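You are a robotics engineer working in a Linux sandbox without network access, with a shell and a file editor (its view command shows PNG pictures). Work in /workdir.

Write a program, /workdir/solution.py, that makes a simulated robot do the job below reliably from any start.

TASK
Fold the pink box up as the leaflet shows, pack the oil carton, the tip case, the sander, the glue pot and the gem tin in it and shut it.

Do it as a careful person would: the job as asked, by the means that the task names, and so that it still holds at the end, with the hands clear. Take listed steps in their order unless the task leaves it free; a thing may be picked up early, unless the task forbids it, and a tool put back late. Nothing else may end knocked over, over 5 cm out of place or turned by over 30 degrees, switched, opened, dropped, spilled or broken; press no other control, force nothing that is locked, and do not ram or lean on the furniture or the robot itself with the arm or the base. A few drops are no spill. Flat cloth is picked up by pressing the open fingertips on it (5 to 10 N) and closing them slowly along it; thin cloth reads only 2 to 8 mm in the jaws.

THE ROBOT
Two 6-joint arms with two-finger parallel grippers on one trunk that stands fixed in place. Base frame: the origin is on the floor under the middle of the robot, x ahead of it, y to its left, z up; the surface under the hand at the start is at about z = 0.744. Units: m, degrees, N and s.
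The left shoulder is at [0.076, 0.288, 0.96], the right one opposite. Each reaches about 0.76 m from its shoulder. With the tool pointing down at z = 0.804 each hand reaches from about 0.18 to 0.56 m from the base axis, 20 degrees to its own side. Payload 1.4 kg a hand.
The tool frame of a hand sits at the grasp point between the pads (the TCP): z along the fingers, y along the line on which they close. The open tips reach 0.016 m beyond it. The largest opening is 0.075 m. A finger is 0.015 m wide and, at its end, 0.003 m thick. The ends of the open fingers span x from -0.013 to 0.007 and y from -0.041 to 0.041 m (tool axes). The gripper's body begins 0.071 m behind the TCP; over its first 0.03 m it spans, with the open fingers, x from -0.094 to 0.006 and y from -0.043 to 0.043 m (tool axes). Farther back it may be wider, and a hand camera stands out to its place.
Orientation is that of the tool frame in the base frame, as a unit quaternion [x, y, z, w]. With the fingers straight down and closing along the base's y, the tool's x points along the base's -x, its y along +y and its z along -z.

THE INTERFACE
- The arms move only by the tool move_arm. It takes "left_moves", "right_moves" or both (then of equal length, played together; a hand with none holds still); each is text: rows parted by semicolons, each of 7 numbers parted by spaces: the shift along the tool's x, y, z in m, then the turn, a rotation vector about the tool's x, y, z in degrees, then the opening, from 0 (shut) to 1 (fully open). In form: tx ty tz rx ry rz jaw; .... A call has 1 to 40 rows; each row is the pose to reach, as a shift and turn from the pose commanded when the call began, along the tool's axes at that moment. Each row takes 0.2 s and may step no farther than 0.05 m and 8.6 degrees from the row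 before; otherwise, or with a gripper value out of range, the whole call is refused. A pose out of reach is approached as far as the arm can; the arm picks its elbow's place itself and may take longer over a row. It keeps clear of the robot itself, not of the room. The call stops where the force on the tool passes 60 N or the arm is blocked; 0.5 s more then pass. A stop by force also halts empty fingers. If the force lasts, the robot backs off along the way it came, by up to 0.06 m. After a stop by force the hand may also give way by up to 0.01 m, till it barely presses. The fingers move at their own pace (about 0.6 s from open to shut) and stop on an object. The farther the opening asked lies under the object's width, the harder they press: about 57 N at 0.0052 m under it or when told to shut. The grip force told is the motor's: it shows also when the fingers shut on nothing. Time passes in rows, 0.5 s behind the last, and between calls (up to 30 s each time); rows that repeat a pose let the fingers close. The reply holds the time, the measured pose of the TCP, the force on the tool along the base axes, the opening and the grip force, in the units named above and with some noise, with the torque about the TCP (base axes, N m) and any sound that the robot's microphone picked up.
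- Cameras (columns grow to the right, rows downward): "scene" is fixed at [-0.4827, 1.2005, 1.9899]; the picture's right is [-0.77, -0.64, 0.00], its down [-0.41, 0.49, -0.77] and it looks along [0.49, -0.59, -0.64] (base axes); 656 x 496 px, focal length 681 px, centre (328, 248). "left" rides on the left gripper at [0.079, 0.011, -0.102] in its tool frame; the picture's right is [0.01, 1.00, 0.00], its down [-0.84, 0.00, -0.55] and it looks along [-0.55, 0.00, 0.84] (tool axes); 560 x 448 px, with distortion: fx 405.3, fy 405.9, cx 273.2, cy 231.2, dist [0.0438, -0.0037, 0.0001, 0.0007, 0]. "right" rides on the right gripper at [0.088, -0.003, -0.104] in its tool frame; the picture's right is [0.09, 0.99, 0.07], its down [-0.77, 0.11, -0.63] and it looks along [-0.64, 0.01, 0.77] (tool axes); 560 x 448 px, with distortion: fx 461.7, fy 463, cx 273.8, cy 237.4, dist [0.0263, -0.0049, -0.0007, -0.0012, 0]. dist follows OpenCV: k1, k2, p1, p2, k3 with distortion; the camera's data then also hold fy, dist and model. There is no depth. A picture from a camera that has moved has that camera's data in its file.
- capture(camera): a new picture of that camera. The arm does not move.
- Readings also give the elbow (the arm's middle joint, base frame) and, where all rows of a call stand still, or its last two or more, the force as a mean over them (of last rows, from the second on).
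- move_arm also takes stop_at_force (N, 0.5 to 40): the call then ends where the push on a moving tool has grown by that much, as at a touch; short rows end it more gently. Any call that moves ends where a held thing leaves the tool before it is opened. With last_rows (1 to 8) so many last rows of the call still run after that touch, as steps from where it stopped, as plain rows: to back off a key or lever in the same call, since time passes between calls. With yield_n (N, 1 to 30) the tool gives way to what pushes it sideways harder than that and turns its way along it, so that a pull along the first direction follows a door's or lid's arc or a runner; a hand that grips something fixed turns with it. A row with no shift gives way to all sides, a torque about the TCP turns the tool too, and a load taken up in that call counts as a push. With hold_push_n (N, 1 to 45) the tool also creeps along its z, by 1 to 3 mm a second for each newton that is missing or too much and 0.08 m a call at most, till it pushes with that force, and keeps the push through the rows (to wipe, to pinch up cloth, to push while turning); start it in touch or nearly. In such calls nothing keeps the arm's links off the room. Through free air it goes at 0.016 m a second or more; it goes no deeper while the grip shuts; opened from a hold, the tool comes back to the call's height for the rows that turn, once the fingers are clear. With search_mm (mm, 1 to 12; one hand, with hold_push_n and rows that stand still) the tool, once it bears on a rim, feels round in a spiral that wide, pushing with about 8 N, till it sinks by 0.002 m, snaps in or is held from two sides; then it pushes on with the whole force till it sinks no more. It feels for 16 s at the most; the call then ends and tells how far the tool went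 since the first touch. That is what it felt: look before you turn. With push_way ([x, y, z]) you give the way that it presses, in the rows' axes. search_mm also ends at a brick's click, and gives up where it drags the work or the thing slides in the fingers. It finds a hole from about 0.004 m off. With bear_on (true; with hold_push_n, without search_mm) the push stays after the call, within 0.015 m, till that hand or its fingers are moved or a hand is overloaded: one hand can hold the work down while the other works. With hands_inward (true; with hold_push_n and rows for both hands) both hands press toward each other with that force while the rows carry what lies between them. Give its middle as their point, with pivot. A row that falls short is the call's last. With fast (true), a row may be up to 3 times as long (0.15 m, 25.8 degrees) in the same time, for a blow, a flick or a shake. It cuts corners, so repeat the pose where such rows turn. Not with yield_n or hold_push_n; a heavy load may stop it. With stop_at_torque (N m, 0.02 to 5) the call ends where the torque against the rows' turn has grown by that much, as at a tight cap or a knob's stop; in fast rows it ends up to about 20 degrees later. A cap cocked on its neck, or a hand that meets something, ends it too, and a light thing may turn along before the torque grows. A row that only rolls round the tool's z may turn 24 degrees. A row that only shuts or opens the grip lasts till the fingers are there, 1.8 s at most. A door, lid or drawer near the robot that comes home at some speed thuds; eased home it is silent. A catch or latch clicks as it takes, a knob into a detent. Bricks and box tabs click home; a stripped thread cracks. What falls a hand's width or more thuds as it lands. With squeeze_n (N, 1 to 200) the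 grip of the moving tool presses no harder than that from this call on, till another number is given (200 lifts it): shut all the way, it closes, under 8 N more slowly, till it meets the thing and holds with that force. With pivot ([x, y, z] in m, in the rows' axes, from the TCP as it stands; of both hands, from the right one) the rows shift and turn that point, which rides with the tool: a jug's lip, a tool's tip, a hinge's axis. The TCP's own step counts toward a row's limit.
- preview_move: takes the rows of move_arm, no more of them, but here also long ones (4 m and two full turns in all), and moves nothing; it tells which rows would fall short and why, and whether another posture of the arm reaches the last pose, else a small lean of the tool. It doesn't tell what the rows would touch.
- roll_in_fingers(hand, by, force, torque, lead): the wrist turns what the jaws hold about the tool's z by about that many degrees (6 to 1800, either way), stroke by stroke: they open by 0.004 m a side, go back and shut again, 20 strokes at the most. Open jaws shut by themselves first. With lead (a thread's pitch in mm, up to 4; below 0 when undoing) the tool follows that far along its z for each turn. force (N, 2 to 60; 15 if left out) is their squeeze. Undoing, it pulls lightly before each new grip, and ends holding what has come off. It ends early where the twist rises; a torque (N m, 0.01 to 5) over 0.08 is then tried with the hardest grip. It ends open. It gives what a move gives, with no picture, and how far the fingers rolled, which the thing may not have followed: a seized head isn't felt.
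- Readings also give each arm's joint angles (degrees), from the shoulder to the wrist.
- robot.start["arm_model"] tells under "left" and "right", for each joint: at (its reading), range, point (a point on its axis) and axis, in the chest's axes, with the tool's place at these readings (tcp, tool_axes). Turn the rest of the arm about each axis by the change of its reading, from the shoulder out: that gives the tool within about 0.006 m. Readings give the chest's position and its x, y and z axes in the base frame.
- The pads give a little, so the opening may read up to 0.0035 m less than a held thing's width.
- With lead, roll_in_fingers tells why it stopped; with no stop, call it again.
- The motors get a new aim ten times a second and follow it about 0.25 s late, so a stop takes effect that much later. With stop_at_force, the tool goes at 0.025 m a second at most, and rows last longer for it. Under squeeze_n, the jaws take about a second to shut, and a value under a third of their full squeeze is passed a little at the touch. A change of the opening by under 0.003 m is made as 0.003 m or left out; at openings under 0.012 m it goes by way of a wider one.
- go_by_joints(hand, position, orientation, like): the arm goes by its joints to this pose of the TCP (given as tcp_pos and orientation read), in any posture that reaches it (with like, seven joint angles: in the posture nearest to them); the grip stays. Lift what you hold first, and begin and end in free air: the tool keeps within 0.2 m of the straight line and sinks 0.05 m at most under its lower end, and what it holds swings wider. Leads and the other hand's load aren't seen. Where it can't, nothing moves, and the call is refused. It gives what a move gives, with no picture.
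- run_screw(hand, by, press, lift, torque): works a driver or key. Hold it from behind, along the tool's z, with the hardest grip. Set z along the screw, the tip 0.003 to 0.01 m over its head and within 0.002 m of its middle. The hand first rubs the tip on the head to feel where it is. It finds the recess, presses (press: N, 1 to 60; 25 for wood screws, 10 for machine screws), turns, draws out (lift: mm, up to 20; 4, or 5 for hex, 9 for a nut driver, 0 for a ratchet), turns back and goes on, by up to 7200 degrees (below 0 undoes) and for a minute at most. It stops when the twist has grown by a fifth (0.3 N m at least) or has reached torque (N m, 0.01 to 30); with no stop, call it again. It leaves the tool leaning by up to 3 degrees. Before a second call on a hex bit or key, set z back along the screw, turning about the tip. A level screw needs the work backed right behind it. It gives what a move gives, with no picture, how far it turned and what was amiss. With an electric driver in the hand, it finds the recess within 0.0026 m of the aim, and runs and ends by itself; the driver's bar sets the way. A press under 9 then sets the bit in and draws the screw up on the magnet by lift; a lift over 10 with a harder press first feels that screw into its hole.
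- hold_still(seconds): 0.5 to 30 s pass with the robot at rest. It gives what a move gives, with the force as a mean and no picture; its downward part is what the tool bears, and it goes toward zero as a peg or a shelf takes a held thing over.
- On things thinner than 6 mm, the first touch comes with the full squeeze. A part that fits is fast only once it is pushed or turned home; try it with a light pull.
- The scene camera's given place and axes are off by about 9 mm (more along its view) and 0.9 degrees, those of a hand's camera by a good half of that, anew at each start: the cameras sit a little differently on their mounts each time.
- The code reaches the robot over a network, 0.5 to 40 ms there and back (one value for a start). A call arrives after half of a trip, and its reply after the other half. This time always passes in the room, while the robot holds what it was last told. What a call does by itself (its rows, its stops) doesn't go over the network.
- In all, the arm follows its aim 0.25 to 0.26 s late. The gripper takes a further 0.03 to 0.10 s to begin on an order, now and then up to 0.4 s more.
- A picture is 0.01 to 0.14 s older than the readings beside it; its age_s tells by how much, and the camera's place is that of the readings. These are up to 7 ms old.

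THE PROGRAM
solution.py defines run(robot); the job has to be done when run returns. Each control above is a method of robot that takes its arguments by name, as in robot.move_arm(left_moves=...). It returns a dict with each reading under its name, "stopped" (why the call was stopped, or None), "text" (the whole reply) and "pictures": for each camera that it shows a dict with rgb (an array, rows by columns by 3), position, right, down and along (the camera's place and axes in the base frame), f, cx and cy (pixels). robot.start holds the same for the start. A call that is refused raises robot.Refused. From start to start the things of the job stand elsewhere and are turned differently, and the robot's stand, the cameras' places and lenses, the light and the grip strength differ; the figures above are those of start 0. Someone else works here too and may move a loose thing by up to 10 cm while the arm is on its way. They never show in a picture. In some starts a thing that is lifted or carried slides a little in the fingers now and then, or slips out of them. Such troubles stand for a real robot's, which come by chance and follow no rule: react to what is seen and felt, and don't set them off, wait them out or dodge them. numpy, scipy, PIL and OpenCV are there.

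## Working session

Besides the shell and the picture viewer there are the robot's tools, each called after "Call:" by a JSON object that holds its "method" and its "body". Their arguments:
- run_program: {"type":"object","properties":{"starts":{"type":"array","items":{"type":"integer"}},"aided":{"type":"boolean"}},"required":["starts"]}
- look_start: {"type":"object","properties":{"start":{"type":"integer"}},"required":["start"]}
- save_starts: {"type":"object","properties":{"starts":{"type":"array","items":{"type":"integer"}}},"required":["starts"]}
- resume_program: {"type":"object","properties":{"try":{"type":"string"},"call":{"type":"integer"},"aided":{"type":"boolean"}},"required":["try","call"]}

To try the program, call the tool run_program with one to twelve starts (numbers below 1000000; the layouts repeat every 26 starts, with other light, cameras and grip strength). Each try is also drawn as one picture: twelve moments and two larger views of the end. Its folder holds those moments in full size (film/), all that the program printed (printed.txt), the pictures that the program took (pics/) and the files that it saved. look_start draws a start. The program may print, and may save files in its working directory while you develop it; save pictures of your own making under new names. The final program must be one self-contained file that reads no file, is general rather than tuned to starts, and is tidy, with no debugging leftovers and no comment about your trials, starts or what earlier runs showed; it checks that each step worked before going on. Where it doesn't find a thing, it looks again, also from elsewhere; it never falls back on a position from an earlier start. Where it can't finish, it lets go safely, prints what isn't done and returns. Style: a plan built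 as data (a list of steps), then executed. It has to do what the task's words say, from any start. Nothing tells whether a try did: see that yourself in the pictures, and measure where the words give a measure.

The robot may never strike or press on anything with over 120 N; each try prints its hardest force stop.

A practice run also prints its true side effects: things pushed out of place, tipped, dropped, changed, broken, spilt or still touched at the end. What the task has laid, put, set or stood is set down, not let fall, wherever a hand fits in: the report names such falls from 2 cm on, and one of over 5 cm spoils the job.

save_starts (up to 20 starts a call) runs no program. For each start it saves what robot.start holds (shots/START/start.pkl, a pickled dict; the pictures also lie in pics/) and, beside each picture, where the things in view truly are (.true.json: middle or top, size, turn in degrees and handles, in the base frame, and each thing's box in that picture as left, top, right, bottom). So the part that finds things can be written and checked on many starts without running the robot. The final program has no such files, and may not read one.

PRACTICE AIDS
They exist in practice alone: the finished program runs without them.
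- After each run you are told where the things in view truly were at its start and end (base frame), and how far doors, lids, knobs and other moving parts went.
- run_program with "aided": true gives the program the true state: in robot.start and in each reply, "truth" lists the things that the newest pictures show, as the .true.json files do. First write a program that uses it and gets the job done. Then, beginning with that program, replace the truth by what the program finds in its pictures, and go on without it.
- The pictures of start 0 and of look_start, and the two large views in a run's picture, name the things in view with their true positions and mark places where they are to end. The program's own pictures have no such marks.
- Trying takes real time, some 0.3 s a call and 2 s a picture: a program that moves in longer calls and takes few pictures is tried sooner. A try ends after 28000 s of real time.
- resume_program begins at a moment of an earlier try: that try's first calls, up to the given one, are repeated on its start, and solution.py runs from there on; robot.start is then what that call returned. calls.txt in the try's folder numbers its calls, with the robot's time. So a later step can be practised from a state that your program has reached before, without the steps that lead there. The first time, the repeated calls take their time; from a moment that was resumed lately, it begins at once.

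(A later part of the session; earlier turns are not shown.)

```bash
cd /workdir && cat src/d_box.py src/e_plan.py dev/x1.py
```

```text
def mirrored(outline):
    return [(u, -v) for u, v in outline[::-1]]


def make_panels():
    """The blank's panels: parent, a point of the crease, the way out from it, and the outline.

    Flat coordinates: u toward the lid, v to the left, from the middle of the floor."""
    across = {
        "floor": (None, 0, 1, [(76.7, 96.5), (-76.5, 96.5)]),
        "front wall": ("floor", -76.5, -1, [(-76.5, 96.5), (-124.5, 96.5)]),
        "wall top": ("front wall", -124.5, -1, [(-124.5, 94.5), (-131.2, 94.5)]),
        "inner wall": ("wall top", -131.2, -1, [(-131.2, 93), (-179, 93), (-179, 70), (-182, 68),
                                                (-182, 39), (-179, 37)]),
        "back wall": ("floor", 76.7, 1, [(125, 96.5), (76.7, 96.5)]),
        "lid": ("back wall", 125, 1, [(268, 92), (125, 92)]),
        "flap": ("lid", 268, 1, [(306, 74), (268, 84)]),
    }
    panels = {name: (parent, u * X, way * X, half + mirrored(half))
              for name, (parent, u, way, half) in across.items()}
    paired = {
        "side": ("floor", 96.5 * Y, Y, [(73.3, 96.5), (73.3, 145), (-73.3, 145), (-73.3, 96.5)]),
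        "front ear": ("side", -73.3 * X, -X, [(-73.3, 98.5), (-73.3, 143), (-116, 143), (-131, 134), (-131, 98.5)]),
        "back ear": ("side", 73.3 * X, X, [(127.5, 98.5), (127.5, 134), (113, 143), (73.3, 143), (73.3, 98.5)]),
        "wing": ("lid", 92 * Y, Y, [(264, 92), (252, 129), (170, 129), (150, 119), (135, 107), (128, 92)]),
    }
    for hand, sign in SIGN.items():
        flip = np.array([1, sign, 1])
        for name, (parent, crease, way, outline) in paired.items():
            panels[f"{hand} {name}"] = (f"{hand} {parent}" if parent in paired else parent, crease * flip,
                                        way * flip, outline if sign > 0 else mirrored(outline))
    return {name: Panel(parent, crease / 1000, way, np.pad(outline, ((0, 0), (0, 1))) / 1000)
            for name, (parent, crease, way, outline) in panels.items()}


@dataclass
class Panel:
    parent: str
    crease: np.ndarray
    way: np.ndarray
    outline: np.ndarray


PANELS = make_panels()
CARD = 0.003


@dataclass
class Block:
    """A cuboid, given by a frame and two opposite corners in it."""

    turn: np.ndarray
    shift: np.ndarray
    low: np.ndarray
    high: np.ndarray

    def distance(self, points):
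        local = (points - self.shift) @ self.turn
        return np.linalg.norm(local - np.clip(local, self.low, self.high), axis=-1)


@dataclass
class Box:
    """Where the box lies (middle of its floor, heading of the lid) and how far each crease is folded."""

    origin: np.ndarray
    turn: float
    angles: dict = field(default_factory=lambda: dict.fromkeys(PANELS, 0.0))

    def folded(self, angles):
        return replace(self, angles={**self.angles, **angles})

    def frame(self, name):
        """Turn and shift that take a panel's flat coordinates to the base frame."""
        panel = PANELS[name]
        if panel.parent is None:
            return rot(Z, self.turn), self.origin
        turn, shift = self.frame(panel.parent)
        after = turn @ rot(np.cross(panel.way, Z), self.angles[name])
        return after, shift + (turn - after) @ panel.crease

    def place(self, name, flat):
        turn, shift = self.frame(name)
        return np.asarray(flat) @ turn.T + shift

    def slab(self, name):
        outline = PANELS[name].outline
        return Block(*self.frame(name), outline.min(0) - CARD / 2 * Z, outline.max(0) + CARD / 2 * Z)


@dataclass
class Stroke:
    """Candidates for one hand's way: its aims, what each candidate costs, and the panels it may touch."""

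    hand: str
    aims: list
    cost: np.ndarray
    touches: tuple = ()


def shortfall(room, wanted):
    """Penalty that is 0 with the wanted room, 1 with none, and grows fast beyond."""
    lack = np.maximum(1 - room / wanted, 0)
    return lack ** 2 + 4 * np.maximum(lack - 0.8, 0)


class Planner:
    """Chooses poses and routes that keep the arms clear of each other, the box and the room."""

    BODY = [Block(np.eye(3), np.zeros(3), np.array(low), np.array(high)) for low, high in (
        ((-0.13, -0.4, 0.86), (0.14, 0.4, 0.93)), ((-0.08, -0.08, 0), (0.08, 0.08, 1.8)),
        ((0, 0.25, 0.92), (0.17, 0.35, 1.05)), ((0, -0.35, 0.92), (0.17, -0.25, 1.05)))]
    WANTED = np.where(np.arange(len(Arm.RADII)) < Arm.FINGERS, 0.008, 0.02)

    def __init__(self, rig):
        self.rig, self.obstacles, self.table = rig, {}, 0.739
        self.random = np.random.default_rng(0)

    def clearance(self, balls, box, touches=()):
        """Free room around each ball."""
        room = balls[..., 2] - self.table
        for name in touches:
            room = np.minimum(room, (box.slab(name) if name in PANELS else self.obstacles[name]).distance(balls))
        if touches:
            room[..., Arm.RADII < 0.009] = 1
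        for block in (*self.BODY, *(b for n, b in self.obstacles.items() if n not in touches),
                      *(box.slab(name) for name in PANELS if name not in touches)):
            room = np.minimum(room, block.distance(balls))
        return room - Arm.RADII

    @staticmethod
    def gap(first, second):
        """Least room between two arms' balls."""
        big = (Arm.RADII > 0.007) | (Arm.RADII < 0.0035)
        a, b, radii = first[..., big, :], second[..., big, :], Arm.RADII[big]
        squares = (a * a).sum(-1)[..., None] + (b * b).sum(-1)[..., None, :] - 2 * a @ np.swapaxes(b, -1, -2)
        return (np.sqrt(np.abs(squares)) - radii[:, None] - radii).min((-1, -2))

    def rate(self, stroke, boxes, keep):
        """The best candidates of a stroke: index, cost, and the balls as they stand and as commanded."""
        arm = self.rig.arm[stroke.hand]
        q, room = map(np.array, zip(*(arm.inverse(*aim.pose) for aim in stroke.aims)))
        cost = stroke.cost + shortfall(room.min(0), 10)
        best = np.argsort(cost + 0.3 * self.random.random(len(cost)))[:1200]
        cost, worst, balls = cost[best], 0, []
        for joints, aim, box in zip(q[:, best], (aim.pick(best) for aim in stroke.aims), boxes):
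            led = joints + arm.strain(joints, aim.at, aim.force)
            balls.append([arm.balls(joints, aim.jaw), arm.balls(led, aim.jaw)])
            ends = np.minimum(led - arm.limits[:, 0], arm.limits[:, 1] - led).min(-1)
            body = np.min([block.distance(balls[-1][1]) - Arm.RADII for block in self.BODY], (0, 2))
            near = shortfall(self.clearance(balls[-1][0], box, stroke.touches), self.WANTED).max(-1)
            worst = np.maximum(worst, near + shortfall(ends, 4) + shortfall(body, 0.03))
        order = np.argsort(cost + worst)[:keep]
        return best[order], (cost + worst)[order], np.moveaxis(np.array(balls, np.float32), 2, 0)[order]

    def ranking(self, boxes, strokes):
        """Costs and ways of the best candidates of one stroke, or of the best pairs for two hands."""
        index, cost, balls = self.rate(strokes[0], boxes, 12)
        ranks = [(c, [i]) for c, i in zip(cost, index)]
        if len(strokes) > 1:
            others, extra, beside = self.rate(strokes[1], boxes, 150)
            total = np.array([c + extra + shortfall(self.gap(b, beside).min(1), np.array([0.035, 0.025])).max(-1)
                              for c, b in zip(cost, balls)])
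            ranks = []
            for _ in range(min(total.shape)):
                i, k = np.unravel_index(total.argmin(), total.shape)
                ranks.append((total[i, k], [index[i], others[k]]))
                total[i] = total[:, k] = np.inf
        return [(c, {s.hand: [aim.pick(i) for aim in s.aims] for s, i in zip(strokes, picks)}) for c, picks in ranks]

    def route(self, aims, box):
        """Rows of joint angles that take the hands to these aims through free air."""
        rig = self.rig
        ends = np.array([[rig.arm[h].inverse(*a.get(h, rig.aim[h]).pose)[0] for h in HANDS] for a in ({}, aims)])
        moving = np.array([[h in aims] for h in HANDS])

        def curve(bulges, count):
            s = np.linspace(0, 1, count)[:, None, None]
            bulge = (1 - s) * bulges[:, :1] + s * bulges[:, 1:]
            return ends[0] + s * (ends[1] - ends[0]) + 4 * s * (1 - s) * bulge

        def price(bulges):
            q = curve(bulges, 26)
            balls = [rig.arm[h].balls(q[:, :, k], max(rig.aim[h].jaw, aims.get(h, rig.aim[h]).jaw))
                     for k, h in enumerate(HANDS)]
            bad = shortfall(self.gap(*balls), 0.04)
            for k, h in enumerate(HANDS):
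                if h in aims:
                    low, high = rig.arm[h].limits.T
                    bad += shortfall(np.minimum(q[:, :, k] - low, high - q[:, :, k]).min(-1), 5)
                    bad += shortfall(self.clearance(balls[k], box).min(-1), 0.025)
            return np.maximum(bad - bad[:, [0, -1]].max(1, keepdims=True), 0).sum(1)

        best, spread = np.zeros((1, 2, 2, 6)), 16
        for _ in range(6 if price(best)[0] > 0.02 else 0):
            tries = best + spread * moving * self.random.normal(size=(60, 2, 2, 6)) * np.linspace(0, 1, 60)[:, None, None, None]
            best, spread = tries[[np.argmin(price(tries) + (tries ** 2).sum((1, 2, 3)) / 2e4)]], spread * 0.8
        fine = curve(best, 200)[0]
        way = np.r_[0, np.cumsum((np.abs(np.diff(fine, axis=0)) / [6, 7, 7, 8, 8, 8]).max((1, 2)))]
        eased = (1 - np.cos(np.linspace(0, np.pi, int(way[-1] * 1.2) + 4))) / 2
        return fine[np.minimum(np.searchsorted(way, eased * way[-1]), 199)], price(best)[0]
import builtins, pickle, json, time
np.set_printoptions(precision=4, suppress=True, linewidth=200)
_f=open('log.txt','w')
def print(*a): builtins.print(*a,file=_f,flush=True)
def S(a,k=1,d=0): return ','.join(('%.'+str(d)+'f')%(x*k) for x in np.ravel(a))
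SH={'pink box left side':'LS','pink box right side':'RS','pink box left front ear':'LFE','pink box right front ear':'RFE','pink box left back ear':'LBE','pink box right back ear':'RBE','pink box front wall':'FW','pink box wall top':'WT','pink box inner wall':'IW','pink box back wall':'BW','pink box lid':'LID','pink box left lid wing':'LW','pink box right lid wing':'RW','pink box lid flap':'FL'}
HIDE=[]
class Spy:
    def __init__(s,robot): s.r=robot; s.start=robot.start; s.Refused=robot.Refused; s.LOG=[]; s.last=robot.start; s.T={}; s.see(robot.start)
    def see(s,r):
        s.fresh={SH.get(t['name'],t['name']) for t in r.get('truth',[])}
        s.T.update({SH.get(t['name'],t['name']):t for t in r.get('truth',[])})
    def __getattr__(s,n):
        def f(**kw):
            r=getattr(s.r,n)(**kw)
            if 'truth' in r: s.see(r)
            if n=='capture': s.LOG.append(dict(h=kw['camera'],pic=r['pictures'][kw['camera']],truth=r.get('truth'),read={k:v for k,v in s.last.items() if k not in('pictures','truth')}))
            elif n!='preview_move':
                s.last=r
                ex=[l for l in r['text'].split('\n') if l.split(':')[0] not in s.keys and 'joints allow' not in l and 'stops so far' not in l and 'mean force' not in l]
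                if ex: print('  !!',*ex)
            elif 'fall short' in r['text']: print('  preview:',r['text'][:330].replace('\n',' | '))
            return r
        return f
    keys=['t','chest position','chest axes']+[h+'_'+k for h in HANDS for k in 'tcp_pos,orientation,contact_force,ft_torque,gripper_width,grip_force,joint angles,elbow'.split(',')]
    def angles(s): return ' '.join('%s=%.0f'%(v,s.T[v]['now']) for v in SH.values() if v in s.fresh and v not in HIDE and abs(s.T[v]['now'])>1.5)
class XR(Rig):
    def __init__(s,robot):
        if 'arm_model' not in robot.start: robot.start['arm_model']=ARM
        Rig.__init__(s,Spy(robot)); s.frame()
    def frame(s):
        t=s.robot.T['pink box']; s.o=np.array(t['centre'])-[0,0,0.0015]; s.B=rot(Z,t['yaw']+90)
    def A(s,uvw,az,tilt,roll=0,j=0,F=(0,0,0),side=0):
        return Aim(s.o+s.B@np.array(uvw)/1000,s.B@attitude(az,tilt,roll),j,s.B@np.array(F,float),TIP+Y*side*j*0.0375)
    def tip(s,h): return (s.where(h,s.aim[h].point)-s.o)@s.B*1000
    def go(s,speed=0.2,rows=1,**kw):
        old=dict(s.aim); aims={h:kw.pop(h) for h in HANDS if h in kw}
        for h,a in aims.items():
            for e in (a if isinstance(a,list) else [a]):
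                q,room=s.arm[h].inverse(e.at-e.axes@e.point,e.axes)
                if room<0: print('UNREACH',h,S(q),S(room))
        while not s.move(aims,speed,rows,**kw):
            if 'left the tool' not in str(s.reply['stopped']): raise Failed('move')
            aims={**old,**{h:a[-1] if isinstance(a,list) else a for h,a in aims.items()}}
    def ang(s,k): return s.robot.T[k]['now']
    def rep(s,tag,hands=HANDS):
        out=tag; t=s.robot.T['pink box']
        for h in hands: out+=' %s %s F%s'%(h[0],S(s.tip(h)),S(-np.array(s.reply[h+'_contact_force'])@s.B))
        print(out,'box',S((t['centre']-s.o)@s.B,1000),'y%d t%d |'%(t['yaw']+90,t['tilt']),s.robot.angles())
    def snap(s,*hs):
        for h in hs: s.robot.capture(camera=h)
    def wait(s,t): s.reply=s.robot.hold_still(seconds=t)
    def save(s): pickle.dump(s.robot.LOG,open('log.pkl','wb'))
ARM= {'left': {'at': [48.25, 25.23, 0.0, 75.15, 79.17, 90.22, 47.99], 'range': [[-148.0, 173.0], [-88.0, 118.0], [0.0, 0.0], [2.0, 175.0], [-88.0, 88.0], [2.0, 178.0], [-118.0, 118.0]], 'point': [[0.06, 0.3, -0.0409], [0.0733, 0.2851, 0.0], [0.0733, 0.2851, 0.0], [0.1482, 0.2011, 0.2388], [0.3159, 0.0132, 0.2537], [0.3426, -0.0167, 0.18], [0.3166, 0.0127, 0.1444]], 'axis': [[0.0, 0.0, -1.0], [0.7461, 0.6658, 0.0], [0.0, 0.0, 0.0], [0.7461, 0.6658, 0.0], [0.7461, 0.6658, 0.0], [0.6658, -0.7461, 0.0078], [-0.0081, 0.0033, 1.0]], 'slides': [False, False, False, False, False, False, False], 'tcp': [0.2736, 0.0125, 0.0131], 'tool_axes': [[-1.0, 0.0046, -0.0081], [0.0046, 1.0, -0.0032], [0.0081, -0.0033, -1.0]]}, 'right': {'at': [3.19, -2.77, 0.0, 113.81, 68.79, 89.73, 3.3], 'range': [[-148.0, 173.0], [-88.0, 118.0], [0.0, 0.0], [2.0, 175.0], [-88.0, 88.0], [2.0, 178.0], [-118.0, 118.0]], 'point': [[0.06, -0.3, -0.0409], [0.08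, -0.2989, 0.0], [0.08, -0.2989, 0.0], [0.0672, -0.2996, 0.2637], [0.3171, -0.2856, 0.2317], [0.3567, -0.2835, 0.1579], [0.3174, -0.2855, 0.1224]], 'axis': [[0.0, 0.0, 1.0], [-0.0557, 0.9985, 0.0], [0.0, 0.0, 0.0], [-0.0557, 0.9985, 0.0], [-0.0557, 0.9985, 0.0], [-0.9984, -0.0557, -0.003], [0.0027, 0.0048, -1.0]], 'slides': [False, False, False, False, False, False, False], 'tcp': [0.2737, -0.2848, -0.0087], 'tool_axes': [[-1.0, 0.0019, -0.0027], [0.0019, 1.0, 0.0048], [0.0027, 0.0048, -1.0]]}}
```

```bash
cd /workdir && cat dev/x2.py dev/e24.py dev/mk.sh dev/show.sh dev/tail.py
```

```text
LONG={v:k.replace('pink box ','').replace('lid wing','wing').replace('lid flap','flap') for k,v in SH.items()}
LIM=6
def tbox(b):
    b.frame(); T=b.robot.T
    return Box(b.o+0.0015*Z,T['pink box']['yaw']+90).folded({LONG[k]:T[k]['now'] for k in LONG if k in T})
def up(b,h,dz=0.08):
    a=b.aim[h]; b.go(**{h:[replace(a,force=0*Z),a.shifted(dz*Z)]})
def hold(b,h,u,v,az,tilt,roll,N=20,w=2,over=80):
    b.go(**{h:[b.A([u,v,w+over],az,tilt,roll),b.A([u,v,w+15],az,tilt,roll)]})
    b.go(**{h:b.A([u,v,w],az,tilt,roll,F=[0,0,-3])},speed=0.04)
    b.go(**{h:b.A(b.tip(h),az,tilt,roll,F=[0,0,-N])}); b.rep('hold',[h])
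def lift(b,h):
    sg=SIGN[h]; o=OTHER[h]; hd=b.aim[o]
    def H(f): return replace(hd,force=hd.force+b.B@[0,sg*f,0])
    for FH,tl,rises in ((18,8,(10,13,13,13,13,13,13,13,13,13,16,18,18)),(16,22,(10,18,18,18,18))):
        b.frame()
        def Q(v,w,fv=0,fw=0,t=tl,j=0.6): return b.A([0,sg*v,w],-90*sg,t,90*sg,j,[0,-sg*fv,fw],sg)
        b.go(**{h:[Q(153,50),Q(153,15)]}); b.go(**{h:Q(153,0,0,-3)},speed=0.04); w0=b.tip(h)[2]
        b.go(**{h:[Q(146,w0,1,-0.7),Q(142,w0,2.5,-0.7),Q(142,w0,5,-2),Q(142,w0,FH,-4)],o:[H(0),H(0),H(2),H(FH*.6)]},rows=3); b.rep('pushed',[h])
        b.go(**{h:[Q(142,w0+r,FH) for r in rises]+[Q(135,w0+20,0)],o:[H(FH*.6)]*len(rises)+[H(0)]},speed=0.24); b.rep('lifted',[h])
        b.go(**{h:Q(165,30,0,0,25)},speed=0.1)
    b.go(**{h:[Q(160,8,0,0,30,0),Q(155,6,0,0,30,0)]},speed=0.08,rows=3); b.rep('off',[h])
def arc(b,k,flat,ths,axes,f,j=0,point=TIP,also={}):
    box=tbox(b).folded(also); out=[]
    for th in ths:
        s=box.folded({LONG[k]:th}); out.append(Aim(s.place(LONG[k],np.array(flat)/1000),axes,j,s.frame(LONG[k])[0][:,2]*f,point))
    return out
def grid(*ranges): return [g.ravel() for g in np.meshgrid(*ranges,indexing='ij')]
def leaning(az,tilt,yaw): return attitude(az,tilt,yaw-az)
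LEANS=np.array([(az,t) for t in (0,10,20,30,38,45,52,58,65,72) for az in np.linspace(-180,180,min(1+t//2,18),endpoint=False)])
def holder(h,box,spots,N,n,panel='floor',touch=('floor','back wall','lid','front wall','wall top','inner wall')):
    i,l,yaw=grid(range(len(spots)),range(len(LEANS)),range(-180,180,30)); az,tilt=LEANS[l].T
    at=box.place(panel,np.array(spots)/1000)[i]
    return Stroke(h,[Aim(at,leaning(az,tilt,yaw),0,-N*Z)]*n,(tilt/100)**2*0.3,touch)
def sweeper(h,boxes,k,flats,forces,extra,turns=(0,),touch=()):
    i,l,yaw,turn=grid(range(len(flats)),range(len(LEANS)),range(-180,180,20),turns); az,tilt=LEANS[l].T
    flat=(np.array(flats)/1000)[i]; x,z,r=Arm.FINGER.T; pts=np.vstack([np.c_[x,s*(r-0.001),z] for s in (1,-1)])-TIP; r=np.r_[r,r]
    ol=PANELS[k].outline; aims=[]; worst=0
    for n,(s,f,e) in enumerate(zip(boxes,forces,extra)):
        T=s.frame(k)[0]; ax=leaning(az,tilt,yaw+turn*n/(len(boxes)-1)); loc=pts@np.swapaxes(ax,1,2)@T+flat[:,None]
        ins=((loc>ol.min(0)-0.002)&(loc<ol.max(0)+0.002))[...,:2].all(-1); off=np.where(ins,loc[...,2]+r,0).max(1)+CARD/2
        aims.append(Aim(s.place(k,flat-np.outer(off+e,Z)),ax,0,T[:,2]*f)); worst=np.maximum(worst,off)
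    return Stroke(h,aims,(worst/0.04)**2+abs(turn)/600+0.03*i,(k,*touch))
def gripper(h,boxes,k,flats,psis,jaws,psi0,touch=()):
    i,psi,flip=grid(range(len(flats)),psis,(1,-1)); z=rot(Z,psi)@X; y=np.outer(flip,Z)
    local=np.stack([np.cross(y,z),y,z],-1); flat=(np.array(flats)/1000)[i]
    return Stroke(h,[Aim(s.place(k,flat),s.frame(k)[0]@local,j) for s,j in zip(boxes,jaws)],(wrap(psi-psi0)/80)**2+0.03*i,(k,*touch))
def travel(b,box,**aims):
    t=time.time(); r,p=b.P.route(aims,box)
    if p>0.5: print('route price %.1f'%p)
    if not b.travel(r,aims): raise Failed('travel')
def plan(b,boxes,*ss,check=True):
    t=time.time()
    for c,ways in b.P.ranking(boxes,ss):
        print('plan %.2f (%.1fs)'%(c,time.time()-t),*['%s at %s z %s x %s'%(h[0],S((o[1].at-b.o)@b.B,1000),S(o[1].axes[:,2],1,1),S(o[1].axes[:,0],1,1)) for h,o in ways.items()])
        if c>1 and not check: why(b,boxes,ways,{s.hand:s.touches for s in ss})
        if c>LIM: break
        if not check: return list(ways.values())
        first={h:w[0] for h,w in ways.items()}; r,p=b.P.route(first,boxes[0])
        if p<2 and b.allows(r,ways):
            if not b.travel(r,first): raise Failed('travel')
            return list(ways.values())
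        print('  rejected, route %.1f'%p)
    raise Failed('no plan')
def back(a,d): return a.shifted(-d*a.axes[:,2])
def press(b,h,a):
    b.go(**{h:a.shifted(0.012*Z)}); b.go(**{h:replace(a,force=-3*Z)},speed=0.04); b.go(**{h:replace(a,at=b.where(h))})
def setup(robot):
    b=XR(robot); b.P=Planner(b); b.snap('scene','left')
    for h in HANDS: b.aim[h].jaw=min(1,b.gap(h)/0.075)
    b.P.obstacles['board']=Block(rot(Z,-131),np.array([0.444,-0.285,0.74]),np.array([-.06,-.157,0]),np.array([.06,.157,.028]))
    b.P.obstacles['leaflet']=Block(rot(Y,20),np.array([0.56,0.22,0.74]),np.array([0,0,0.]),np.array([.1,.45,.28]))
    return b
def back(a,d): return a.shifted(-d*a.axes[...,2])
def fold(b,k,h,ths,flats,f,spots,N,backs,wait=4,verbose=False,touch=(),hold_panel='floor',turns=(0,)):
    o=OTHER[h]; box=tbox(b); n=LONG[k]; m=len(ths)
    st=[t if isinstance(t,dict) else {k:t} for t in ths]; st=[st[0]]+st+[st[i] for i in backs]
    boxes=[box.folded({LONG[a]:v for a,v in t.items()}) for t in st]
    s=sweeper(h,boxes,n,flats,[0]+[f]*m+[0]*len(backs),[0.012]+[0]*(m+len(backs)),turns,touch); s.aims=[back(s.aims[0],0.05),*s.aims,back(s.aims[-1],0.05)]; boxes=[boxes[0],*boxes,boxes[-1]]
    g=holder(o,box,spots,N,len(boxes),hold_panel); g.aims[0]=g.aims[0].shifted(0.06*Z)
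    A,H=plan(b,boxes,s,g)
    press(b,o,H[1]); b.rep('held',[o]); b.snap(h)
    b.go(**{h:A[1]},speed=0.08)
    follow(b,h,A[3:m+2],f,verbose)
    b.wait(wait); b.snap('scene')
    b.go(**{h:A[m+2:]},speed=0.08); up(b,o,0.06); b.rep('rest',[])
def follow(b,h,A,f0,verbose=False):
    f=f0
    for a in A:
        n=a.force/np.linalg.norm(a.force)
        for t in range(3):
            b.go(**{h:replace(a,force=n*f)},speed=0.07); lag=(a.at-b.where(h,a.point))@n
            if verbose or (a is A[-1] and t==0): b.rep('  cmd %s f%.1f'%(S((a.at-b.o)@b.B,1000),f),[h])
            f=np.clip(f+lag*200,0,f0*2+1)
            if lag<0.005: break
def relocate(b,h,x,y,t,lift=0.004):
    box=tbox(b); n=h+' side'; sg=SIGN[h]; new=replace(box,origin=np.array([x,y,box.origin[2]]),turn=t); boxes=[box]*3+[new]*3
    s=gripper(h,boxes,n,[(0,sg*118,0)],-90*sg+np.arange(-40,41,10),[0.4,0.4,0,0,0.4,0.4],-90*sg,(h+' front ear',h+' back ear'))
    for i in (0,-1): s.aims[i]=back(s.aims[i],0.06)
    A,=plan(b,boxes,s); b.go(**{h:A[1]},speed=0.08); b.go(**{h:A[2]},rows=5); b.rep('grip %.4f'%b.gap(h),[h])
    b.go(**{h:[A[2].shifted(lift*Z),A[3].shifted(lift*Z),A[3]]},speed=0.06); b.go(**{h:A[4]},rows=3); b.go(**{h:A[5]}); b.snap('scene'); b.rep('moved',[])
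def pitch(b,h,degs):
    box=tbox(b); n=h+' side'; sg=SIGN[h]
    for d in degs:
        box=tbox(b); e=np.sign(d)
        s=gripper(h,[box]*2,n,[(0,sg*112,0)],-90*sg+np.arange(-40,41,10),[0.4,0],-90*sg,(h+' front ear',h+' back ear')); g=s.aims[1]; c=box.place('floor',[e*0.077,0,0])
        def T(t): R=rot(b.B[:,1],t); return Aim(c+(g.at-c)@R.T,R@g.axes,0,-2*Z)
        s.aims=[back(s.aims[0],0.05),*s.aims,T(d/2),T(d)]
        s.touches=tuple(PANELS)
        A,=plan(b,[box]*5,s); b.go(**{h:A[1]},speed=0.08); b.go(**{h:A[2]},rows=5); b.rep('grip %.4f'%b.gap(h),[h])
        for a in A[3:]: b.go(**{h:a},speed=0.05); b.rep('pitch',[h])
        b.wait(3); b.snap('scene',OTHER[h]); b.go(**{h:[A[3],A[2]]},speed=0.05); b.go(**{h:A[1]},rows=3); b.go(**{h:A[0]}); b.rep('rest',[])
def wallstroke(h,box,path):
    v,lean,yaw,flip=grid((-20,0,20),range(-45,46,15),(-15,0,15),(90,-90)); B=rot(Z,box.turn); aims=[]
    for du,w,tilt,j,fu,fw,*k in path:
        ax=B@rot(Z,yaw)@rot(Y,-tilt)@rot(X,lean)@rot(Z,flip)@DOWN
        at=box.place('floor',np.c_[0*v+du-76.5,v,0*v+w]/1000); far=ax[:,:,1]*np.sign(ax[:,:,1]@B[:,0])[:,None]
        aims.append(Aim(at-far*j/2000*(k[0] if k else 1),ax,j/75,B@[fu,0,fw]))
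    return Stroke(h,aims,(lean/90)**2+(yaw/40)**2+(v/80)**2,('front wall','wall top','inner wall','floor','left front ear','right front ear'))
def side(b,h,F=18):
    sg=SIGN[h]; k=h[0].upper()+'S'; lift(b,h); ax=b.aim[h].axes
    if b.ang(k)<12: raise Failed
    p=[0,sg*133,-4]
    b.go(**{h:arc(b,k,p,[15],ax,0)+arc(b,k,p,[45,70,90,110,130],ax,5)+arc(b,k,p,[148],ax,F)},speed=0.06); b.wait(8); b.rep('peak',[h])
    b.go(**{h:arc(b,k,[0,sg*135,-4],[135,110,90,70],ax,0)},speed=0.08); up(b,h); up(b,OTHER[h]); b.rep('rest',[])
def bender(h,boxes,k,flats,psis,jaws,lags,forces,psi0,touch=()):
    i,psi,flip,keep=grid(range(len(flats)),psis,(1,-1),(1,0.5)); z=rot(Z,psi)@X; y=np.outer(flip,Z)
    local=np.stack([np.cross(y,z),y,z],-1); flat=(np.array(flats)/1000)[i]; hinge=np.cross(PANELS[k].way,Z); aims=[]
    for s,j,lag,f in zip(boxes,jaws,lags,forces):
        T=s.frame(k)[0]; R=T@rot(hinge,-lag*keep); at=s.place(k,flat)
        if lag: at=at+R[:,:,2]*(j*OPENING/2-0.002)-np.outer(0.01*abs(np.sin(np.radians(lag*keep))),T[:,2])
        aims.append(Aim(at,R@local,j,T[:,2]*f))
    return Stroke(h,aims,(wrap(psi-psi0)/80)**2+0.03*i+0.1*keep,(k,*touch))
def ear(b,k,h=None,box=None,peak=122,check=True):
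    sg=1 if k[0]=='L' else -1; e=1 if k[1]=='B' else -1; n=LONG[k]; sd=LONG[k[0]+'S']; h=h or HANDS[sg<0]; o=OTHER[h]; box=box or tbox(b); a0=box.angles[n]; s0=box.angles[sd]
    rows=[(a0,s0,.45,0,0),(a0,s0,.45,0,0),(a0,s0,0,0,0),(25,84,0,0,0),(60,84,0,0,0),(65,85,.5,5,0),(85,88,.5,25,1.5),(105,90,.5,45,1.5),(peak,92,.5,peak-60,1.5),(85,84,.5,25,0),(50,84,.5,1,0),(50,84,.5,1,0)]
    th,ss,jaws,lags,fs=zip(*rows); boxes=[box.folded({n:t,sd:s}) for t,s in zip(th,ss)]
    s=bender(h,boxes,n,[(e*114,sg*124,0)],-90*sg+np.arange(-40,41,10),jaws,lags,fs,-90*sg)
    for i in (0,-1): s.aims[i]=back(s.aims[i],0.055)
    g=holder(o,box,[(u,v,1.5) for u in (-50,0,50) for v in (-60,0,60)],15,len(boxes)); g.aims[0]=g.aims[0].shifted(0.06*Z)
    A,H=plan(b,boxes,s,g,check=check)
    if not check: return
    press(b,o,H[1]); b.snap(h); b.go(**{h:A[1]},speed=0.08); b.go(**{h:A[2]},rows=4)
    b.go(**{h:A[3:5]},speed=0.06); b.rep('rolled %.4f'%b.gap(h),[h]); b.go(**{h:A[5]},rows=3)
    follow(b,h,A[6:9],1.5); b.wait(4); b.snap('scene'); b.go(**{h:A[9:]},speed=0.08); up(b,o,0.06); b.rep('rest',[])
def clamp(h,box,us,N,n):
    sg=SIGN[h]; k=h+' side'; s=gripper(h,[box]*3+[box.folded({k:90})]*(n-3),k,[(u,sg*120,0) for u in us],-90*sg+np.arange(-40,41,10),[.35,.35]+[0]*(n-2),-90*sg,(h+' front ear',h+' back ear'))
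    s.aims[0]=back(s.aims[0],0.06); s.aims[4:]=[replace(s.aims[4],force=-N*Z)]*(n-4); return s
def runpath(b,h,PATH,N=15,snap=(),box=None,quiet=0):
    off=box; box=box or tbox(b); o=OTHER[h]
    s=wallstroke(h,box,PATH); g=clamp(o,box,(10,0),N,len(PATH))
    if off: c,w=b.P.ranking([box]+[box.folded({'front wall':90,'wall top':90,'inner wall':90})]*(len(PATH)-1),[s,g])[0]; print('%.2f'%c,[S(a[1].axes[:,2],1,1)+' x '+S(a[1].axes[:,0],1,1) for a in w.values()]); return c>1 and why(b,[box]*40,w)
    A,H=plan(b,[box]+[box.folded({'front wall':90,'wall top':90,'inner wall':90})]*(len(PATH)-1),s,g); b.go(**{o:H[1:5]},speed=0.08,rows=4); b.snap('scene',h); extra=0
    new=tbox(b); R=rot(Z,new.turn-box.turn); A=[replace(a,at=new.origin+R@(a.at-box.origin),axes=R@a.axes) for a in A]
    for i,(a,p) in enumerate(zip(A[1:],PATH[1:])):
        extra*=0.7*(p[5]<=-4); b.go(**{h:replace(a,force=a.force-extra*Z)},speed=0.06,rows=3+5*(len(p)>7),**({"squeeze_n":p[7]} if len(p)>7 else {})); i<quiet or b.rep(S([p[0]-76.5,p[1]])+' g%.1f'%(b.gap(h)*1000),[h])
        if p[5]<=-4 and len(p)<8:
            for t in range(8):
                lag=b.where(h)[2]-a.at[2]
                if lag<0.004: break
                extra=min(extra+lag*400,18); b.go(**{h:replace(a,force=a.force-extra*Z)},rows=3)
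            if t and i>=quiet: b.rep('   %d extra %.0f g%.1f'%(t,extra,b.gap(h)*1000),[h])
        if i+1 in snap: b.snap('scene',h)
    b.go(**{o:[H[3],replace(H[3],jaw=.35),H[0]]},speed=0.08,rows=3); b.snap('scene','left'); b.rep('end',[])
def E(fw,wt,iw,tilt,j,fn,fu=0,r=31,off=0):
    d=lambda t: np.array([-np.cos(np.radians(t)),np.sin(np.radians(t))]); t=fw+wt+iw
    p=48*d(fw)+6.7*d(fw+wt)+r*d(t)-(1.5+off)*d(t+90); f=fn*d(t+90)
    return (p[0]-3*(t<170),p[1],tilt,j,f[0]+fu,f[1])
def still(b,h,n):
    a=b.aim[h]; return Stroke(h,[replace(a,at=np.array([a.at]*12),axes=np.array([a.axes]*12))]*n,np.zeros(12),tuple(PANELS))
def raise_lid(b,h='right',box=None,check=True,H=0.05,peak=62):
    o=OTHER[h]; sg=SIGN[h]; box=box or tbox(b); hi=replace(box,origin=box.origin+H*Z); k=h+' wing'
    F=lambda t,l=0: box.folded({'back wall':t,'lid':l})
    boxes=[box,box,box,hi,hi,hi,F(18),F(18),F(35,10),F(60,10),F(88,12),F(91,35),F(91,peak),F(75,45),F(50,35),F(50,35)]
    g=gripper(o,boxes,'front wall',[(-103,-sg*v,3) for v in (52,30,0)],np.arange(-60,61,10),[.45,.45]+[0]*12+[.45,.45],0,('wall top','inner wall','left front ear','right front ear'))
    g.aims[7:13]=[replace(a,force=-12*Z) for a in g.aims[7:13]]
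    s=sweeper(h,[hi]*3+boxes[3:],k,[(u,sg*100,0) for u in (230,200)],[0]*6+[1,2,4,2,2,4,3,0,0,0],[.02]*5+[0]*11,(0,))
    for i in (0,1,2,3,-1): s.aims[i]=back(s.aims[i],0.07)
    for i in (0,-1): g.aims[i]=back(g.aims[i],0.06)
    A,G=plan(b,boxes,s,g,check=check)
    if not check: return
    for i in range(1,len(A)):
        b.go(**{h:A[i],o:G[i]},speed=0.08,rows=4)
        if i in (3,5,7,8,9,10,11,12): b.snap('scene'); b.rep('%d'%i,[h])
        if i==3: b.snap(h)
        if i==12: b.wait(4)
    b.snap('scene'); b.rep('rest',[])
def grips(k):
    sg=1 if k[0]=='L' else -1
    if k=='FL': return [(281,v,0) for v in (0,30,-30,55,-55)],180,70
    if k[1]=='W': return [(u,sg*105,0) for u in (215,235,195)],-90*sg,40
    return [((1 if k[1]=='B' else -1)*114,sg*124,0)],-90*sg,40
def floorhold(o,box,n,N=15):
    g=holder(o,box,[(u,v,1.5) for u in (-40,0,40) for v in (-60,-30,0,30,60)],N,n,touch=('floor',)+tuple(k for k in ('back wall','front wall') if box.angles[k]<15)); g.aims[0]=g.aims[0].shifted(0.07*Z); return g
def roll(b,k,h,peak,lid1=None,box=None,check=True):
    o=OTHER[h]; box=box or tbox(b); n=LONG[k]; a0=box.angles[n]; rest=0.58*peak+2; bw=box.angles['back wall']; bw1=bw if lid1 is None else lid1
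    ths=[a0,a0,a0,*np.linspace(a0,peak,5)[1:],(peak+rest)/2,rest,rest,rest]; bws=[bw]*3+[*np.linspace(bw,bw1,5)[1:],bw1,bw,bw,bw]; jaws=[.45,.45]+[0]*7+[.4,.4]
    boxes=[box.folded({n:t,'back wall':w}) for t,w in zip(ths,bws)]; flats,p0,dp=grips(k)
    s=gripper(h,boxes,n,flats,p0+np.arange(-dp,dp+1,10),jaws,p0,('lid',))
    for i in (0,-1): s.aims[i]=back(s.aims[i],0.055)
    A,H=plan(b,boxes,s,floorhold(o,box,len(boxes)),check=check)
    if not check: return
    press(b,o,H[1]); b.snap(h); b.go(**{h:A[1]},speed=0.08); b.go(**{h:A[2]},rows=4)
    b.go(**{h:A[3:7]},speed=0.06,rows=4); b.wait(4); b.rep('rolled %.4f'%b.gap(h),[h]); b.go(**{h:A[7:9]},speed=0.06); b.go(**{h:A[9]},rows=3); b.go(**{h:A[10]}); up(b,o,0.07); b.rep('rest',[])
def crimper(h,box,k,rows,r):
    n=LONG[k]; P=PANELS[n]; flats,p0,dp=grips(k); i,psi,flip=grid(range(len(flats)),p0+np.arange(-dp,dp+1,10),(1,-1)); z=rot(Z,psi)@X; y=np.outer(flip,Z)
    local=np.stack([np.cross(y,z),y,z],-1); flat=(np.array(flats)/1000)[i]; t=np.cross(P.way,Z); flat=flat-np.outer((flat-P.crease)@P.way,P.way)
    zz=np.arange(16,-44,-2.); edge=np.r_[np.c_[6+0*zz,0*zz,zz],np.c_[-8-0.82*(16-zz),0*zz,zz]]/1000-TIP; pts=edge@np.swapaxes(local,1,2); al=(pts+flat[:,None])@t; ol=P.outline@t
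    lead=np.where((al>ol.min())&(al<ol.max()),pts@P.way,1).min(1); T=box.frame(P.parent)[0]; aims=[]
    for th,gap,f,off in rows:
        c,s=np.cos(np.radians(th)),np.sin(np.radians(th)); e=off+0.0015
        yy=r*s-e*c-gap/2 if gap else 0.003
        aims.append(Aim(box.place(P.parent,flat+np.outer(r*c+e*s-lead,P.way)+yy*Z),T@local,gap/OPENING,-f*T@P.way))
    return Stroke(h,aims,(wrap(psi-p0)/80)**2+0.03*i,(n,P.parent))
def crimp(b,k,h,hold=0,box=None,check=True):
    o=OTHER[h]; box=box or tbox(b); n=LONG[k]; a0=box.angles[n]; r,f=(0.032,1.5) if 'ear' in n else (0.024,7); g=r+0.014
    rows=[(a0,g,0,.012),(a0,g,0,.012),(a0,g,0,0),((a0+95)/2,g,f*.7,0),(95,g,f,0),(125,g,f*1.2,0),(150,0,f*.5,0),(140,g,0,0),(110,g,0,0),(80,g,0,.005),(80,g,0,.005)]
    s=crimper(h,box,k,rows,r); boxes=[box.folded({n:x[0]}) for x in rows]
    for i in (0,-1): s.aims[i]=back(s.aims[i],0.055 if 'ear' in n else 0.02)
    A,H=plan(b,boxes,s,floorhold(o,box,len(boxes),15 if 'ear' in n else 22),check=check)
    if not check: return
    press(b,o,H[1]); b.snap(h); b.go(**{h:A[1]},speed=0.08)
    for a in A[3:6]: b.go(**{h:a},speed=0.05); b.rep('push',[h])
    b.snap(h); b.go(**{h:A[6]},rows=4+5*hold); b.rep('pinch %.4f'%b.gap(h),[h]); b.go(**{h:A[7]},rows=2); b.go(**{h:A[8:]},speed=0.08); up(b,o,0.07); b.rep('rest',[])
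HIDE+=['LBE','RBE']
def G(t,f,d,tilt=12): return (-102.5*np.cos(np.radians(t))+2,102.5*np.sin(np.radians(t))-d,tilt,45,f,0,-1)
PATH=[(-118,70,10,45,0,0,-1),(-116,15,10,45,0,0,-1),(-116,0,10,45,0,-3,-1),(-108,0,10,45,1,-.7,-1),(-102,0,10,45,3,-.7,-1),(-102,0,10,45,10,-3,-1),G(10,10,0,10),G(20,10,0,10),G(30,8,0,10),(-125,45,12,45,0,0,-1),
(-120,3,18,45,0,0,-1),G(10,6,14,18),G(20,7,14,18),G(30,7,14,18),G(45,4,14,18),G(60,3,14,18),G(75,2,18,18),G(40,0,25,18),(-110,90,18,45,0,0,-1)]
def run(robot):
    b=setup(robot); relocate(b,'left',0.465,0.06,0); runpath(b,'right',PATH,quiet=4)
cd /workdir; cat src/[a-e]_*.py dev/x1.py "$@" dev/tail.py > solution.py; python3 -m py_compile solution.py
cd /workdir; date; R=$(ls -d runs/* | tail -1); echo $R; cat $R/log.txt;  python3 dev/mont.py tmp/a.png ${1:-4} ${2:-0.7} $(ls $R/pics/*.png | grep -v 000_ | tail -${3:-12})
_run=run
def run(robot):
    try: _run(robot)
    except Exception:
        import traceback; print(traceback.format_exc()[-500:])
```

```bash
cd /workdir && for f in e12 e16 e18 e20 e21 e22 e23; do echo "# $f"; cat dev/$f.py; done; cat dev/O.py dev/S.py; cat runs/057_start15/log.txt; grep -n "" runs/057_start15/calls.txt | sed -n '160,200p' | cut -c1-110
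```

```text
# e12
def run(robot):
    b=setup(robot); A=b.A
    b.go(right=A([0,-170,100],0,0,0),left=A([0,60,100],0,0)); b.snap('scene')
    hold(b,'left',0,0,-90,25,90,25); b.snap('scene'); side(b,'right')
    b.go(left=A([0,200,100],0,0))
    hold(b,'right',0,0,70,45,-70,20); b.snap('scene'); side(b,'left')
    spots=[(u,v,1.5) for u in (-50,0,50) for v in (-60,0,60)]
    travel(b,tbox(b),left=b.A([-130,30,190],0,0),right=b.A([0,-250,120],70,20)); b.snap('left','scene')
    for k in ('LFE','LBE','RFE','RBE'):
        sg=1 if k[0]=='L' else -1; e=1 if k[1]=='B' else -1; S_=k[0]+'S'
        fold(b,k,HANDS[sg<0],[{k:b.ang(k)}]+[{k:t,S_:90} for t in range(5,126,20) if t>b.ang(k)+10],[(e*116,sg*126,0)],2,spots,15,(-2,-3,-4))
    travel(b,tbox(b),right=b.A([0,-250,120],70,20)); b.snap('scene')
    relocate(b,'left',0.465,0.06,0); pitch(b,'left',(-45,))
    travel(b,tbox(b),left=b.A([-130,30,190],0,0)); b.snap('left','scene'); b.rep('end')
# e16
HIDE+=['LBE','RBE']
def E(t,f,d=12): return (-102.5*np.cos(np.radians(t)),102.5*np.sin(np.radians(t))-d,12,45,f,0,-1)
PATH=[(-115,70,12,45,0,0,-1),(-115,5,12,45,0,0,-1),E(10,5),E(20,6),E(30,6),E(45,4),E(60,3),E(75,2,18),E(85,2,22),(-9,80,0,0,0,0,0),(-9,80,0,0,0,0,0),(-20,76,0,0,-3,-2,0),(-30,69,0,0,-5,-4,0),(-37,62,0,0,-5,-5,0),(-40,54,-8,0,-5,-5,0),(-40,54,-8,0,-5,-5,0),(-20,74,-8,0,0,0,0),(0,79,-8,0,0,0,0),(0,79,0,30,0,0,0),(0,130,0,30,0,0,0)]
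def run(robot): runpath(setup(robot),'right',PATH,snap=(10,15))
# e18
HIDE+=['LBE','RBE']
def E(fw,wt,iw,tilt,j,fn,fu=0,r=31,off=0):
    d=lambda t: np.array([-np.cos(np.radians(t)),np.sin(np.radians(t))]); t=fw+wt+iw
    p=48*d(fw)+6.7*d(fw+wt)+r*d(t)-(1.5+off)*d(t+90); f=fn*d(t+90)
    return (p[0]-3*(t<170),p[1],tilt,j,f[0]+fu,f[1])
PATH=[(-80,125,20,0,0,0),E(40,0,33,20,0,0,off=20),E(40,0,33,20,0,1),E(60,2,38,20,0,2),E(80,3,42,20,20,3),E(90,5,50,20,40,4),E(91,7,65,20,55,5,2),E(91,9,81,20,55,6,2),E(91,12,95,20,55,8,3),E(91,15,110,20,55,9,4),
(10,28,10,0,0,0,0,200),(3,25,0,0,0,0,0,200),(3,25,0,0,0,0,0,200),
(3,25,0,14,0,0,0,200),(3,25,0,14,0,0,0,200),(3,25,0,0,0,0,0,10),(3,25,0,0,0,0,0,10),(3,20,0,20,0,0,0,200),(3,20,0,0,0,0,0,20),(3,20,0,0,0,0,0,200),(3,20,0,14,0,0,0,200),(3,10,0,14,-8,-3,0,200),(3,14,0,75,0,0,0),(3,90,0,75,0,0,0)]
def run(robot): runpath(setup(robot),'right',PATH,snap=(9,12))
# e20
HIDE+=['LBE','RBE','LS','LFE']
PATH=[(-60,110,30,50,0,0,-1),(-55,42,30,50,0,0,-1),(-40,31,30,50,0,0,-1),(-26,30,30,45,1,-1,-1),(-12,31,30,42,2,-1,-1),(0,31,28,40,3,-1,-1),(2,28,20,36,2,-3,-1),
(16,28,15,25,0,0,1,200),(3,25,10,16,0,0,0,200),(3,25,0,0,0,0,0,200),(3,25,-8,0,0,0,0,200),(3,25,-16,0,0,-10,0,200),(3,25,-16,0,0,-20,0,200),(3,25,-16,0,0,-20,0,10),(3,25,0,0,0,-20,0,10),(3,25,0,15,-6,-10,0,200),(3,25,0,15,0,0,0,200),(3,25,0,75,0,0,0),(3,90,0,75,0,0,0)]
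def run(robot):
    b=setup(robot); runpath(b,'right',PATH,quiet=6)
# e21
HIDE+=['LBE','RBE','LS','LFE','RFE']
PATH=[(-80,125,20,0,0,0),E(40,0,33,20,0,0,off=20),E(40,0,33,20,0,1),E(60,2,38,20,0,2),E(80,3,42,20,20,3),E(90,5,50,20,40,4),E(91,7,65,20,55,5,2),E(91,9,81,20,55,6,2),E(91,12,95,20,55,8,3),E(91,15,110,20,55,9,4),
(10,28,14,0,0,0,0,200),(3,27,12,0,0,0,0,200),(3,27,12,0,0,0,0,200)]+[(3,27,0,0,0,-3,0,200),(3,27,-18,0,0,-3,0,200),(3,27,0,22,0,0,0,200),(3,27,14,22,0,0,0,200),(3,27,14,0,0,0,0,200)]*3+[(3,25,0,75,0,0,0),(3,90,0,75,0,0,0)]
def run(robot):
    b=setup(robot); runpath(b,'right',PATH,quiet=9)
# e22
HIDE+=['LS','RS','LFE','RFE','FW','WT','IW']
def run(robot):
    b=setup(robot); relocate(b,'left',0.335,0.13,0); raise_lid(b)
# e23
def run(robot):
    b=setup(robot)
    for k,t in (('LFE',0),('LBE',1),('RFE',0),('RBE',3)):
        h=HANDS[k[0]=='R']; roll(b,k,h,65); crimp(b,k,h,t); HIDE.append(k)
    HIDE.clear(); b.snap('scene','left'); b.rep('end',[])
import sys,os; sys.path.insert(0,'/workdir/dev')
exec(open('/workdir/dev/S.py').read()); os.chdir('/workdir/tmp')
exec(open('/workdir/dev/x1.py').read().replace("file=_f,","")); exec(open('/workdir/dev/x2.py').read())
class Fake: start={**start(15),'truth':list(truth(15).values())}; Refused=Exception
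def fake(x,y,t,**ang):
    b=XR(Fake); b.P=Planner(b); b.o=np.array([x,y,0.74]); b.B=rot(Z,t)
    return b,Box(b.o+0.0015*Z,t).folded({LONG[k]:v for k,v in ang.items()})
def tryplan(tag,*a):
    builtins.print(tag,end=' ')
    try: return plan(*a,check=False)
    except Failed: pass
def why(b,boxes,ways,touches={}):
    B={}
    for h,w in ways.items():
        arm=b.arm[h]; out=[]; B[h]=[]
        for a,box in zip(w,boxes):
            q,room=arm.inverse(*a.pose); bl=arm.balls(q,a.jaw); B[h].append(bl); cl=b.P.clearance(bl,box,touches.get(h,tuple(PANELS))); J=np.minimum(q-arm.limits[:,0],arm.limits[:,1]-q)
            out.append((room,J.argmin()+1 if abs(J.min()-room)<1e-6 else 0,cl.min()*1000,cl.argmin(),1000*min((k.distance(bl)-Arm.RADII).min() for k in b.P.BODY)))
        o=np.array(out); i,k,m=o[:,0].argmin(),o[:,2].argmin(),o[:,4].argmin()
        builtins.print('   ',h,'room %.0f J%d @%d'%(o[i,0],o[i,1],i),'clear %.0f ball%d @%d'%(o[k,2],o[k,3],k),'body %.0f @%d'%(o[m,4],m))
    if len(B)>1: g=b.P.gap(*map(np.array,B.values())); builtins.print('    gap %.0f @%d'%(g.min()*1000,g.argmin()))
import glob,pickle,json,re,sys
for _f in sorted(glob.glob('/workdir/src/*.py')): exec(compile(open(_f).read(),_f,'exec'))
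from PIL import Image
np.set_printoptions(precision=3, suppress=True, linewidth=200)
def start(s): return pickle.load(open(f'/workdir/shots/{s}/start.pkl','rb'))
def truth(s):
    T={}
    for f in glob.glob(f'/workdir/shots/{s}/pics/*.true.json'): T.update({t['name']:t for t in json.load(open(f))['things']})
    return T
plan 0.00 (0.0s) l at 0,102,22 z -0.0,-0.3,-1.0 x -1.0,0.0,-0.0
grip 0.0022 l -3,100,22 F1,0,-1 box 2,1,1 y-1 t0 | LS=74 RS=82 LFE=88 RFE=88
moved box 58,7,1 y1 t0 | LS=74 RS=82 LFE=88 RFE=88
plan 0.09 (0.5s) r at -170,-20,20 z 0.2,0.3,-1.0 x 0.1,-1.0,-0.3 l at 10,103,24 z 0.0,-0.3,-1.0 x -1.0,-0.0,-0.0
-178,0 g46.2 r -147,-26,9 F3,-4,-0 box 7,3,1 y5 t0 | LS=89 RS=82 LFE=88 RFE=88
-175,18 g46.2 r -142,-28,27 F9,2,2 box 9,4,1 y6 t0 | LS=89 RS=82 LFE=88 RFE=88 FW=6 WT=5 IW=4
-171,35 g46.2 r -134,-28,48 F4,-0,-0 box 9,4,1 y6 t0 | LS=89 RS=82 LFE=88 RFE=88 FW=12 WT=12 IW=11
-163,51 g45.9 r -125,-28,66 F5,0,2 box 9,4,1 y6 t0 | LS=89 RS=82 LFE=88 RFE=88 FW=22 WT=13 IW=12
-202,45 g45.6 r -178,-18,56 F-3,-3,-1 box 9,4,1 y6 t0 | LS=89 RS=82 LFE=88 RFE=88 FW=4
-196,3 g45.6 r -175,-20,13 F1,-0,-2 box 9,4,1 y6 t0 | LS=89 RS=82 LFE=88 RFE=88 FW=4
-175,4 g45.6 r -119,-12,33 F-4,-4,-1 box 9,4,1 y6 t0 | LS=89 RS=82 LFE=88 RFE=88 FW=4
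-171,21 g45.6 r -107,-12,56 F-1,-1,2 box 9,4,1 y6 t0 | LS=89 RS=82 LFE=88 RFE=88 FW=4
-163,37 g45.6 r -99,-14,72 F0,-1,3 box 9,4,1 y6 t0 | LS=89 RS=82 LFE=88 RFE=88 FW=4
-147,58 g45.6 r -101,-16,84 F2,2,2 box 9,4,1 y6 t0 | LS=89 RS=82 LFE=88 RFE=88 FW=4
-126,75 g45.6 r -85,-18,94 F4,2,0 box 9,4,1 y5 t0 | LS=89 RS=82 LFE=88 RFE=88 FW=4
-101,81 g45.6 r -67,-19,98 F1,0,0 box 9,4,1 y5 t0 | LS=89 RS=82 LFE=88 RFE=88 FW=4
-153,41 g45.6 r -131,-18,54 F-3,-4,-1 box 9,4,1 y5 t0 | LS=89 RS=82 LFE=88 RFE=88 FW=4
-186,90 g45.6 r -165,-20,102 F2,5,1 box 9,4,1 y5 t0 | LS=89 RS=82 LFE=88 RFE=88 FW=4
end box 5,1,1 y4 t0 | LS=85 RS=82 LFE=88 RFE=88 FW=4
160:160 257.3 s move_arm
161:161 258.9 s move_arm
162:162 258.9 s capture
163:163 258.9 s capture
164:164 258.9 s preview_move
165:165 261.5 s move_arm
166:166 262.8 s move_arm
167:167 264.6 s move_arm
168:168 266.5 s move_arm
169:169 267.6 s move_arm
170:170 268.5 s move_arm
171:171 268.5 s capture
172:172 269.1 s preview_move
173:173 273.2 s move_arm
174:174 277.5 s move_arm
175:175 277.5 s capture
176:176 277.6 s capture
177:177 279.1 s move_arm
178:178 280.2 s move_arm
179:179 281.3 s move_arm
180:180 282.4 s move_arm
181:181 283.7 s move_arm
182:182 284.8 s move_arm
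183:183 286.0 s move_arm
184:184 287.1 s move_arm
185:185 288.4 s move_arm
186:186 289.8 s move_arm
187:187 291.2 s move_arm
188:188 292.3 s move_arm
189:189 293.4 s move_arm
190:190 294.5 s move_arm
191:191 295.6 s move_arm
192:192 296.8 s move_arm
193:193 298.5 s move_arm
194:194 300.1 s move_arm
195:195 303.2 s move_arm
196:196 303.2 s capture
197:197 303.3 s capture
```

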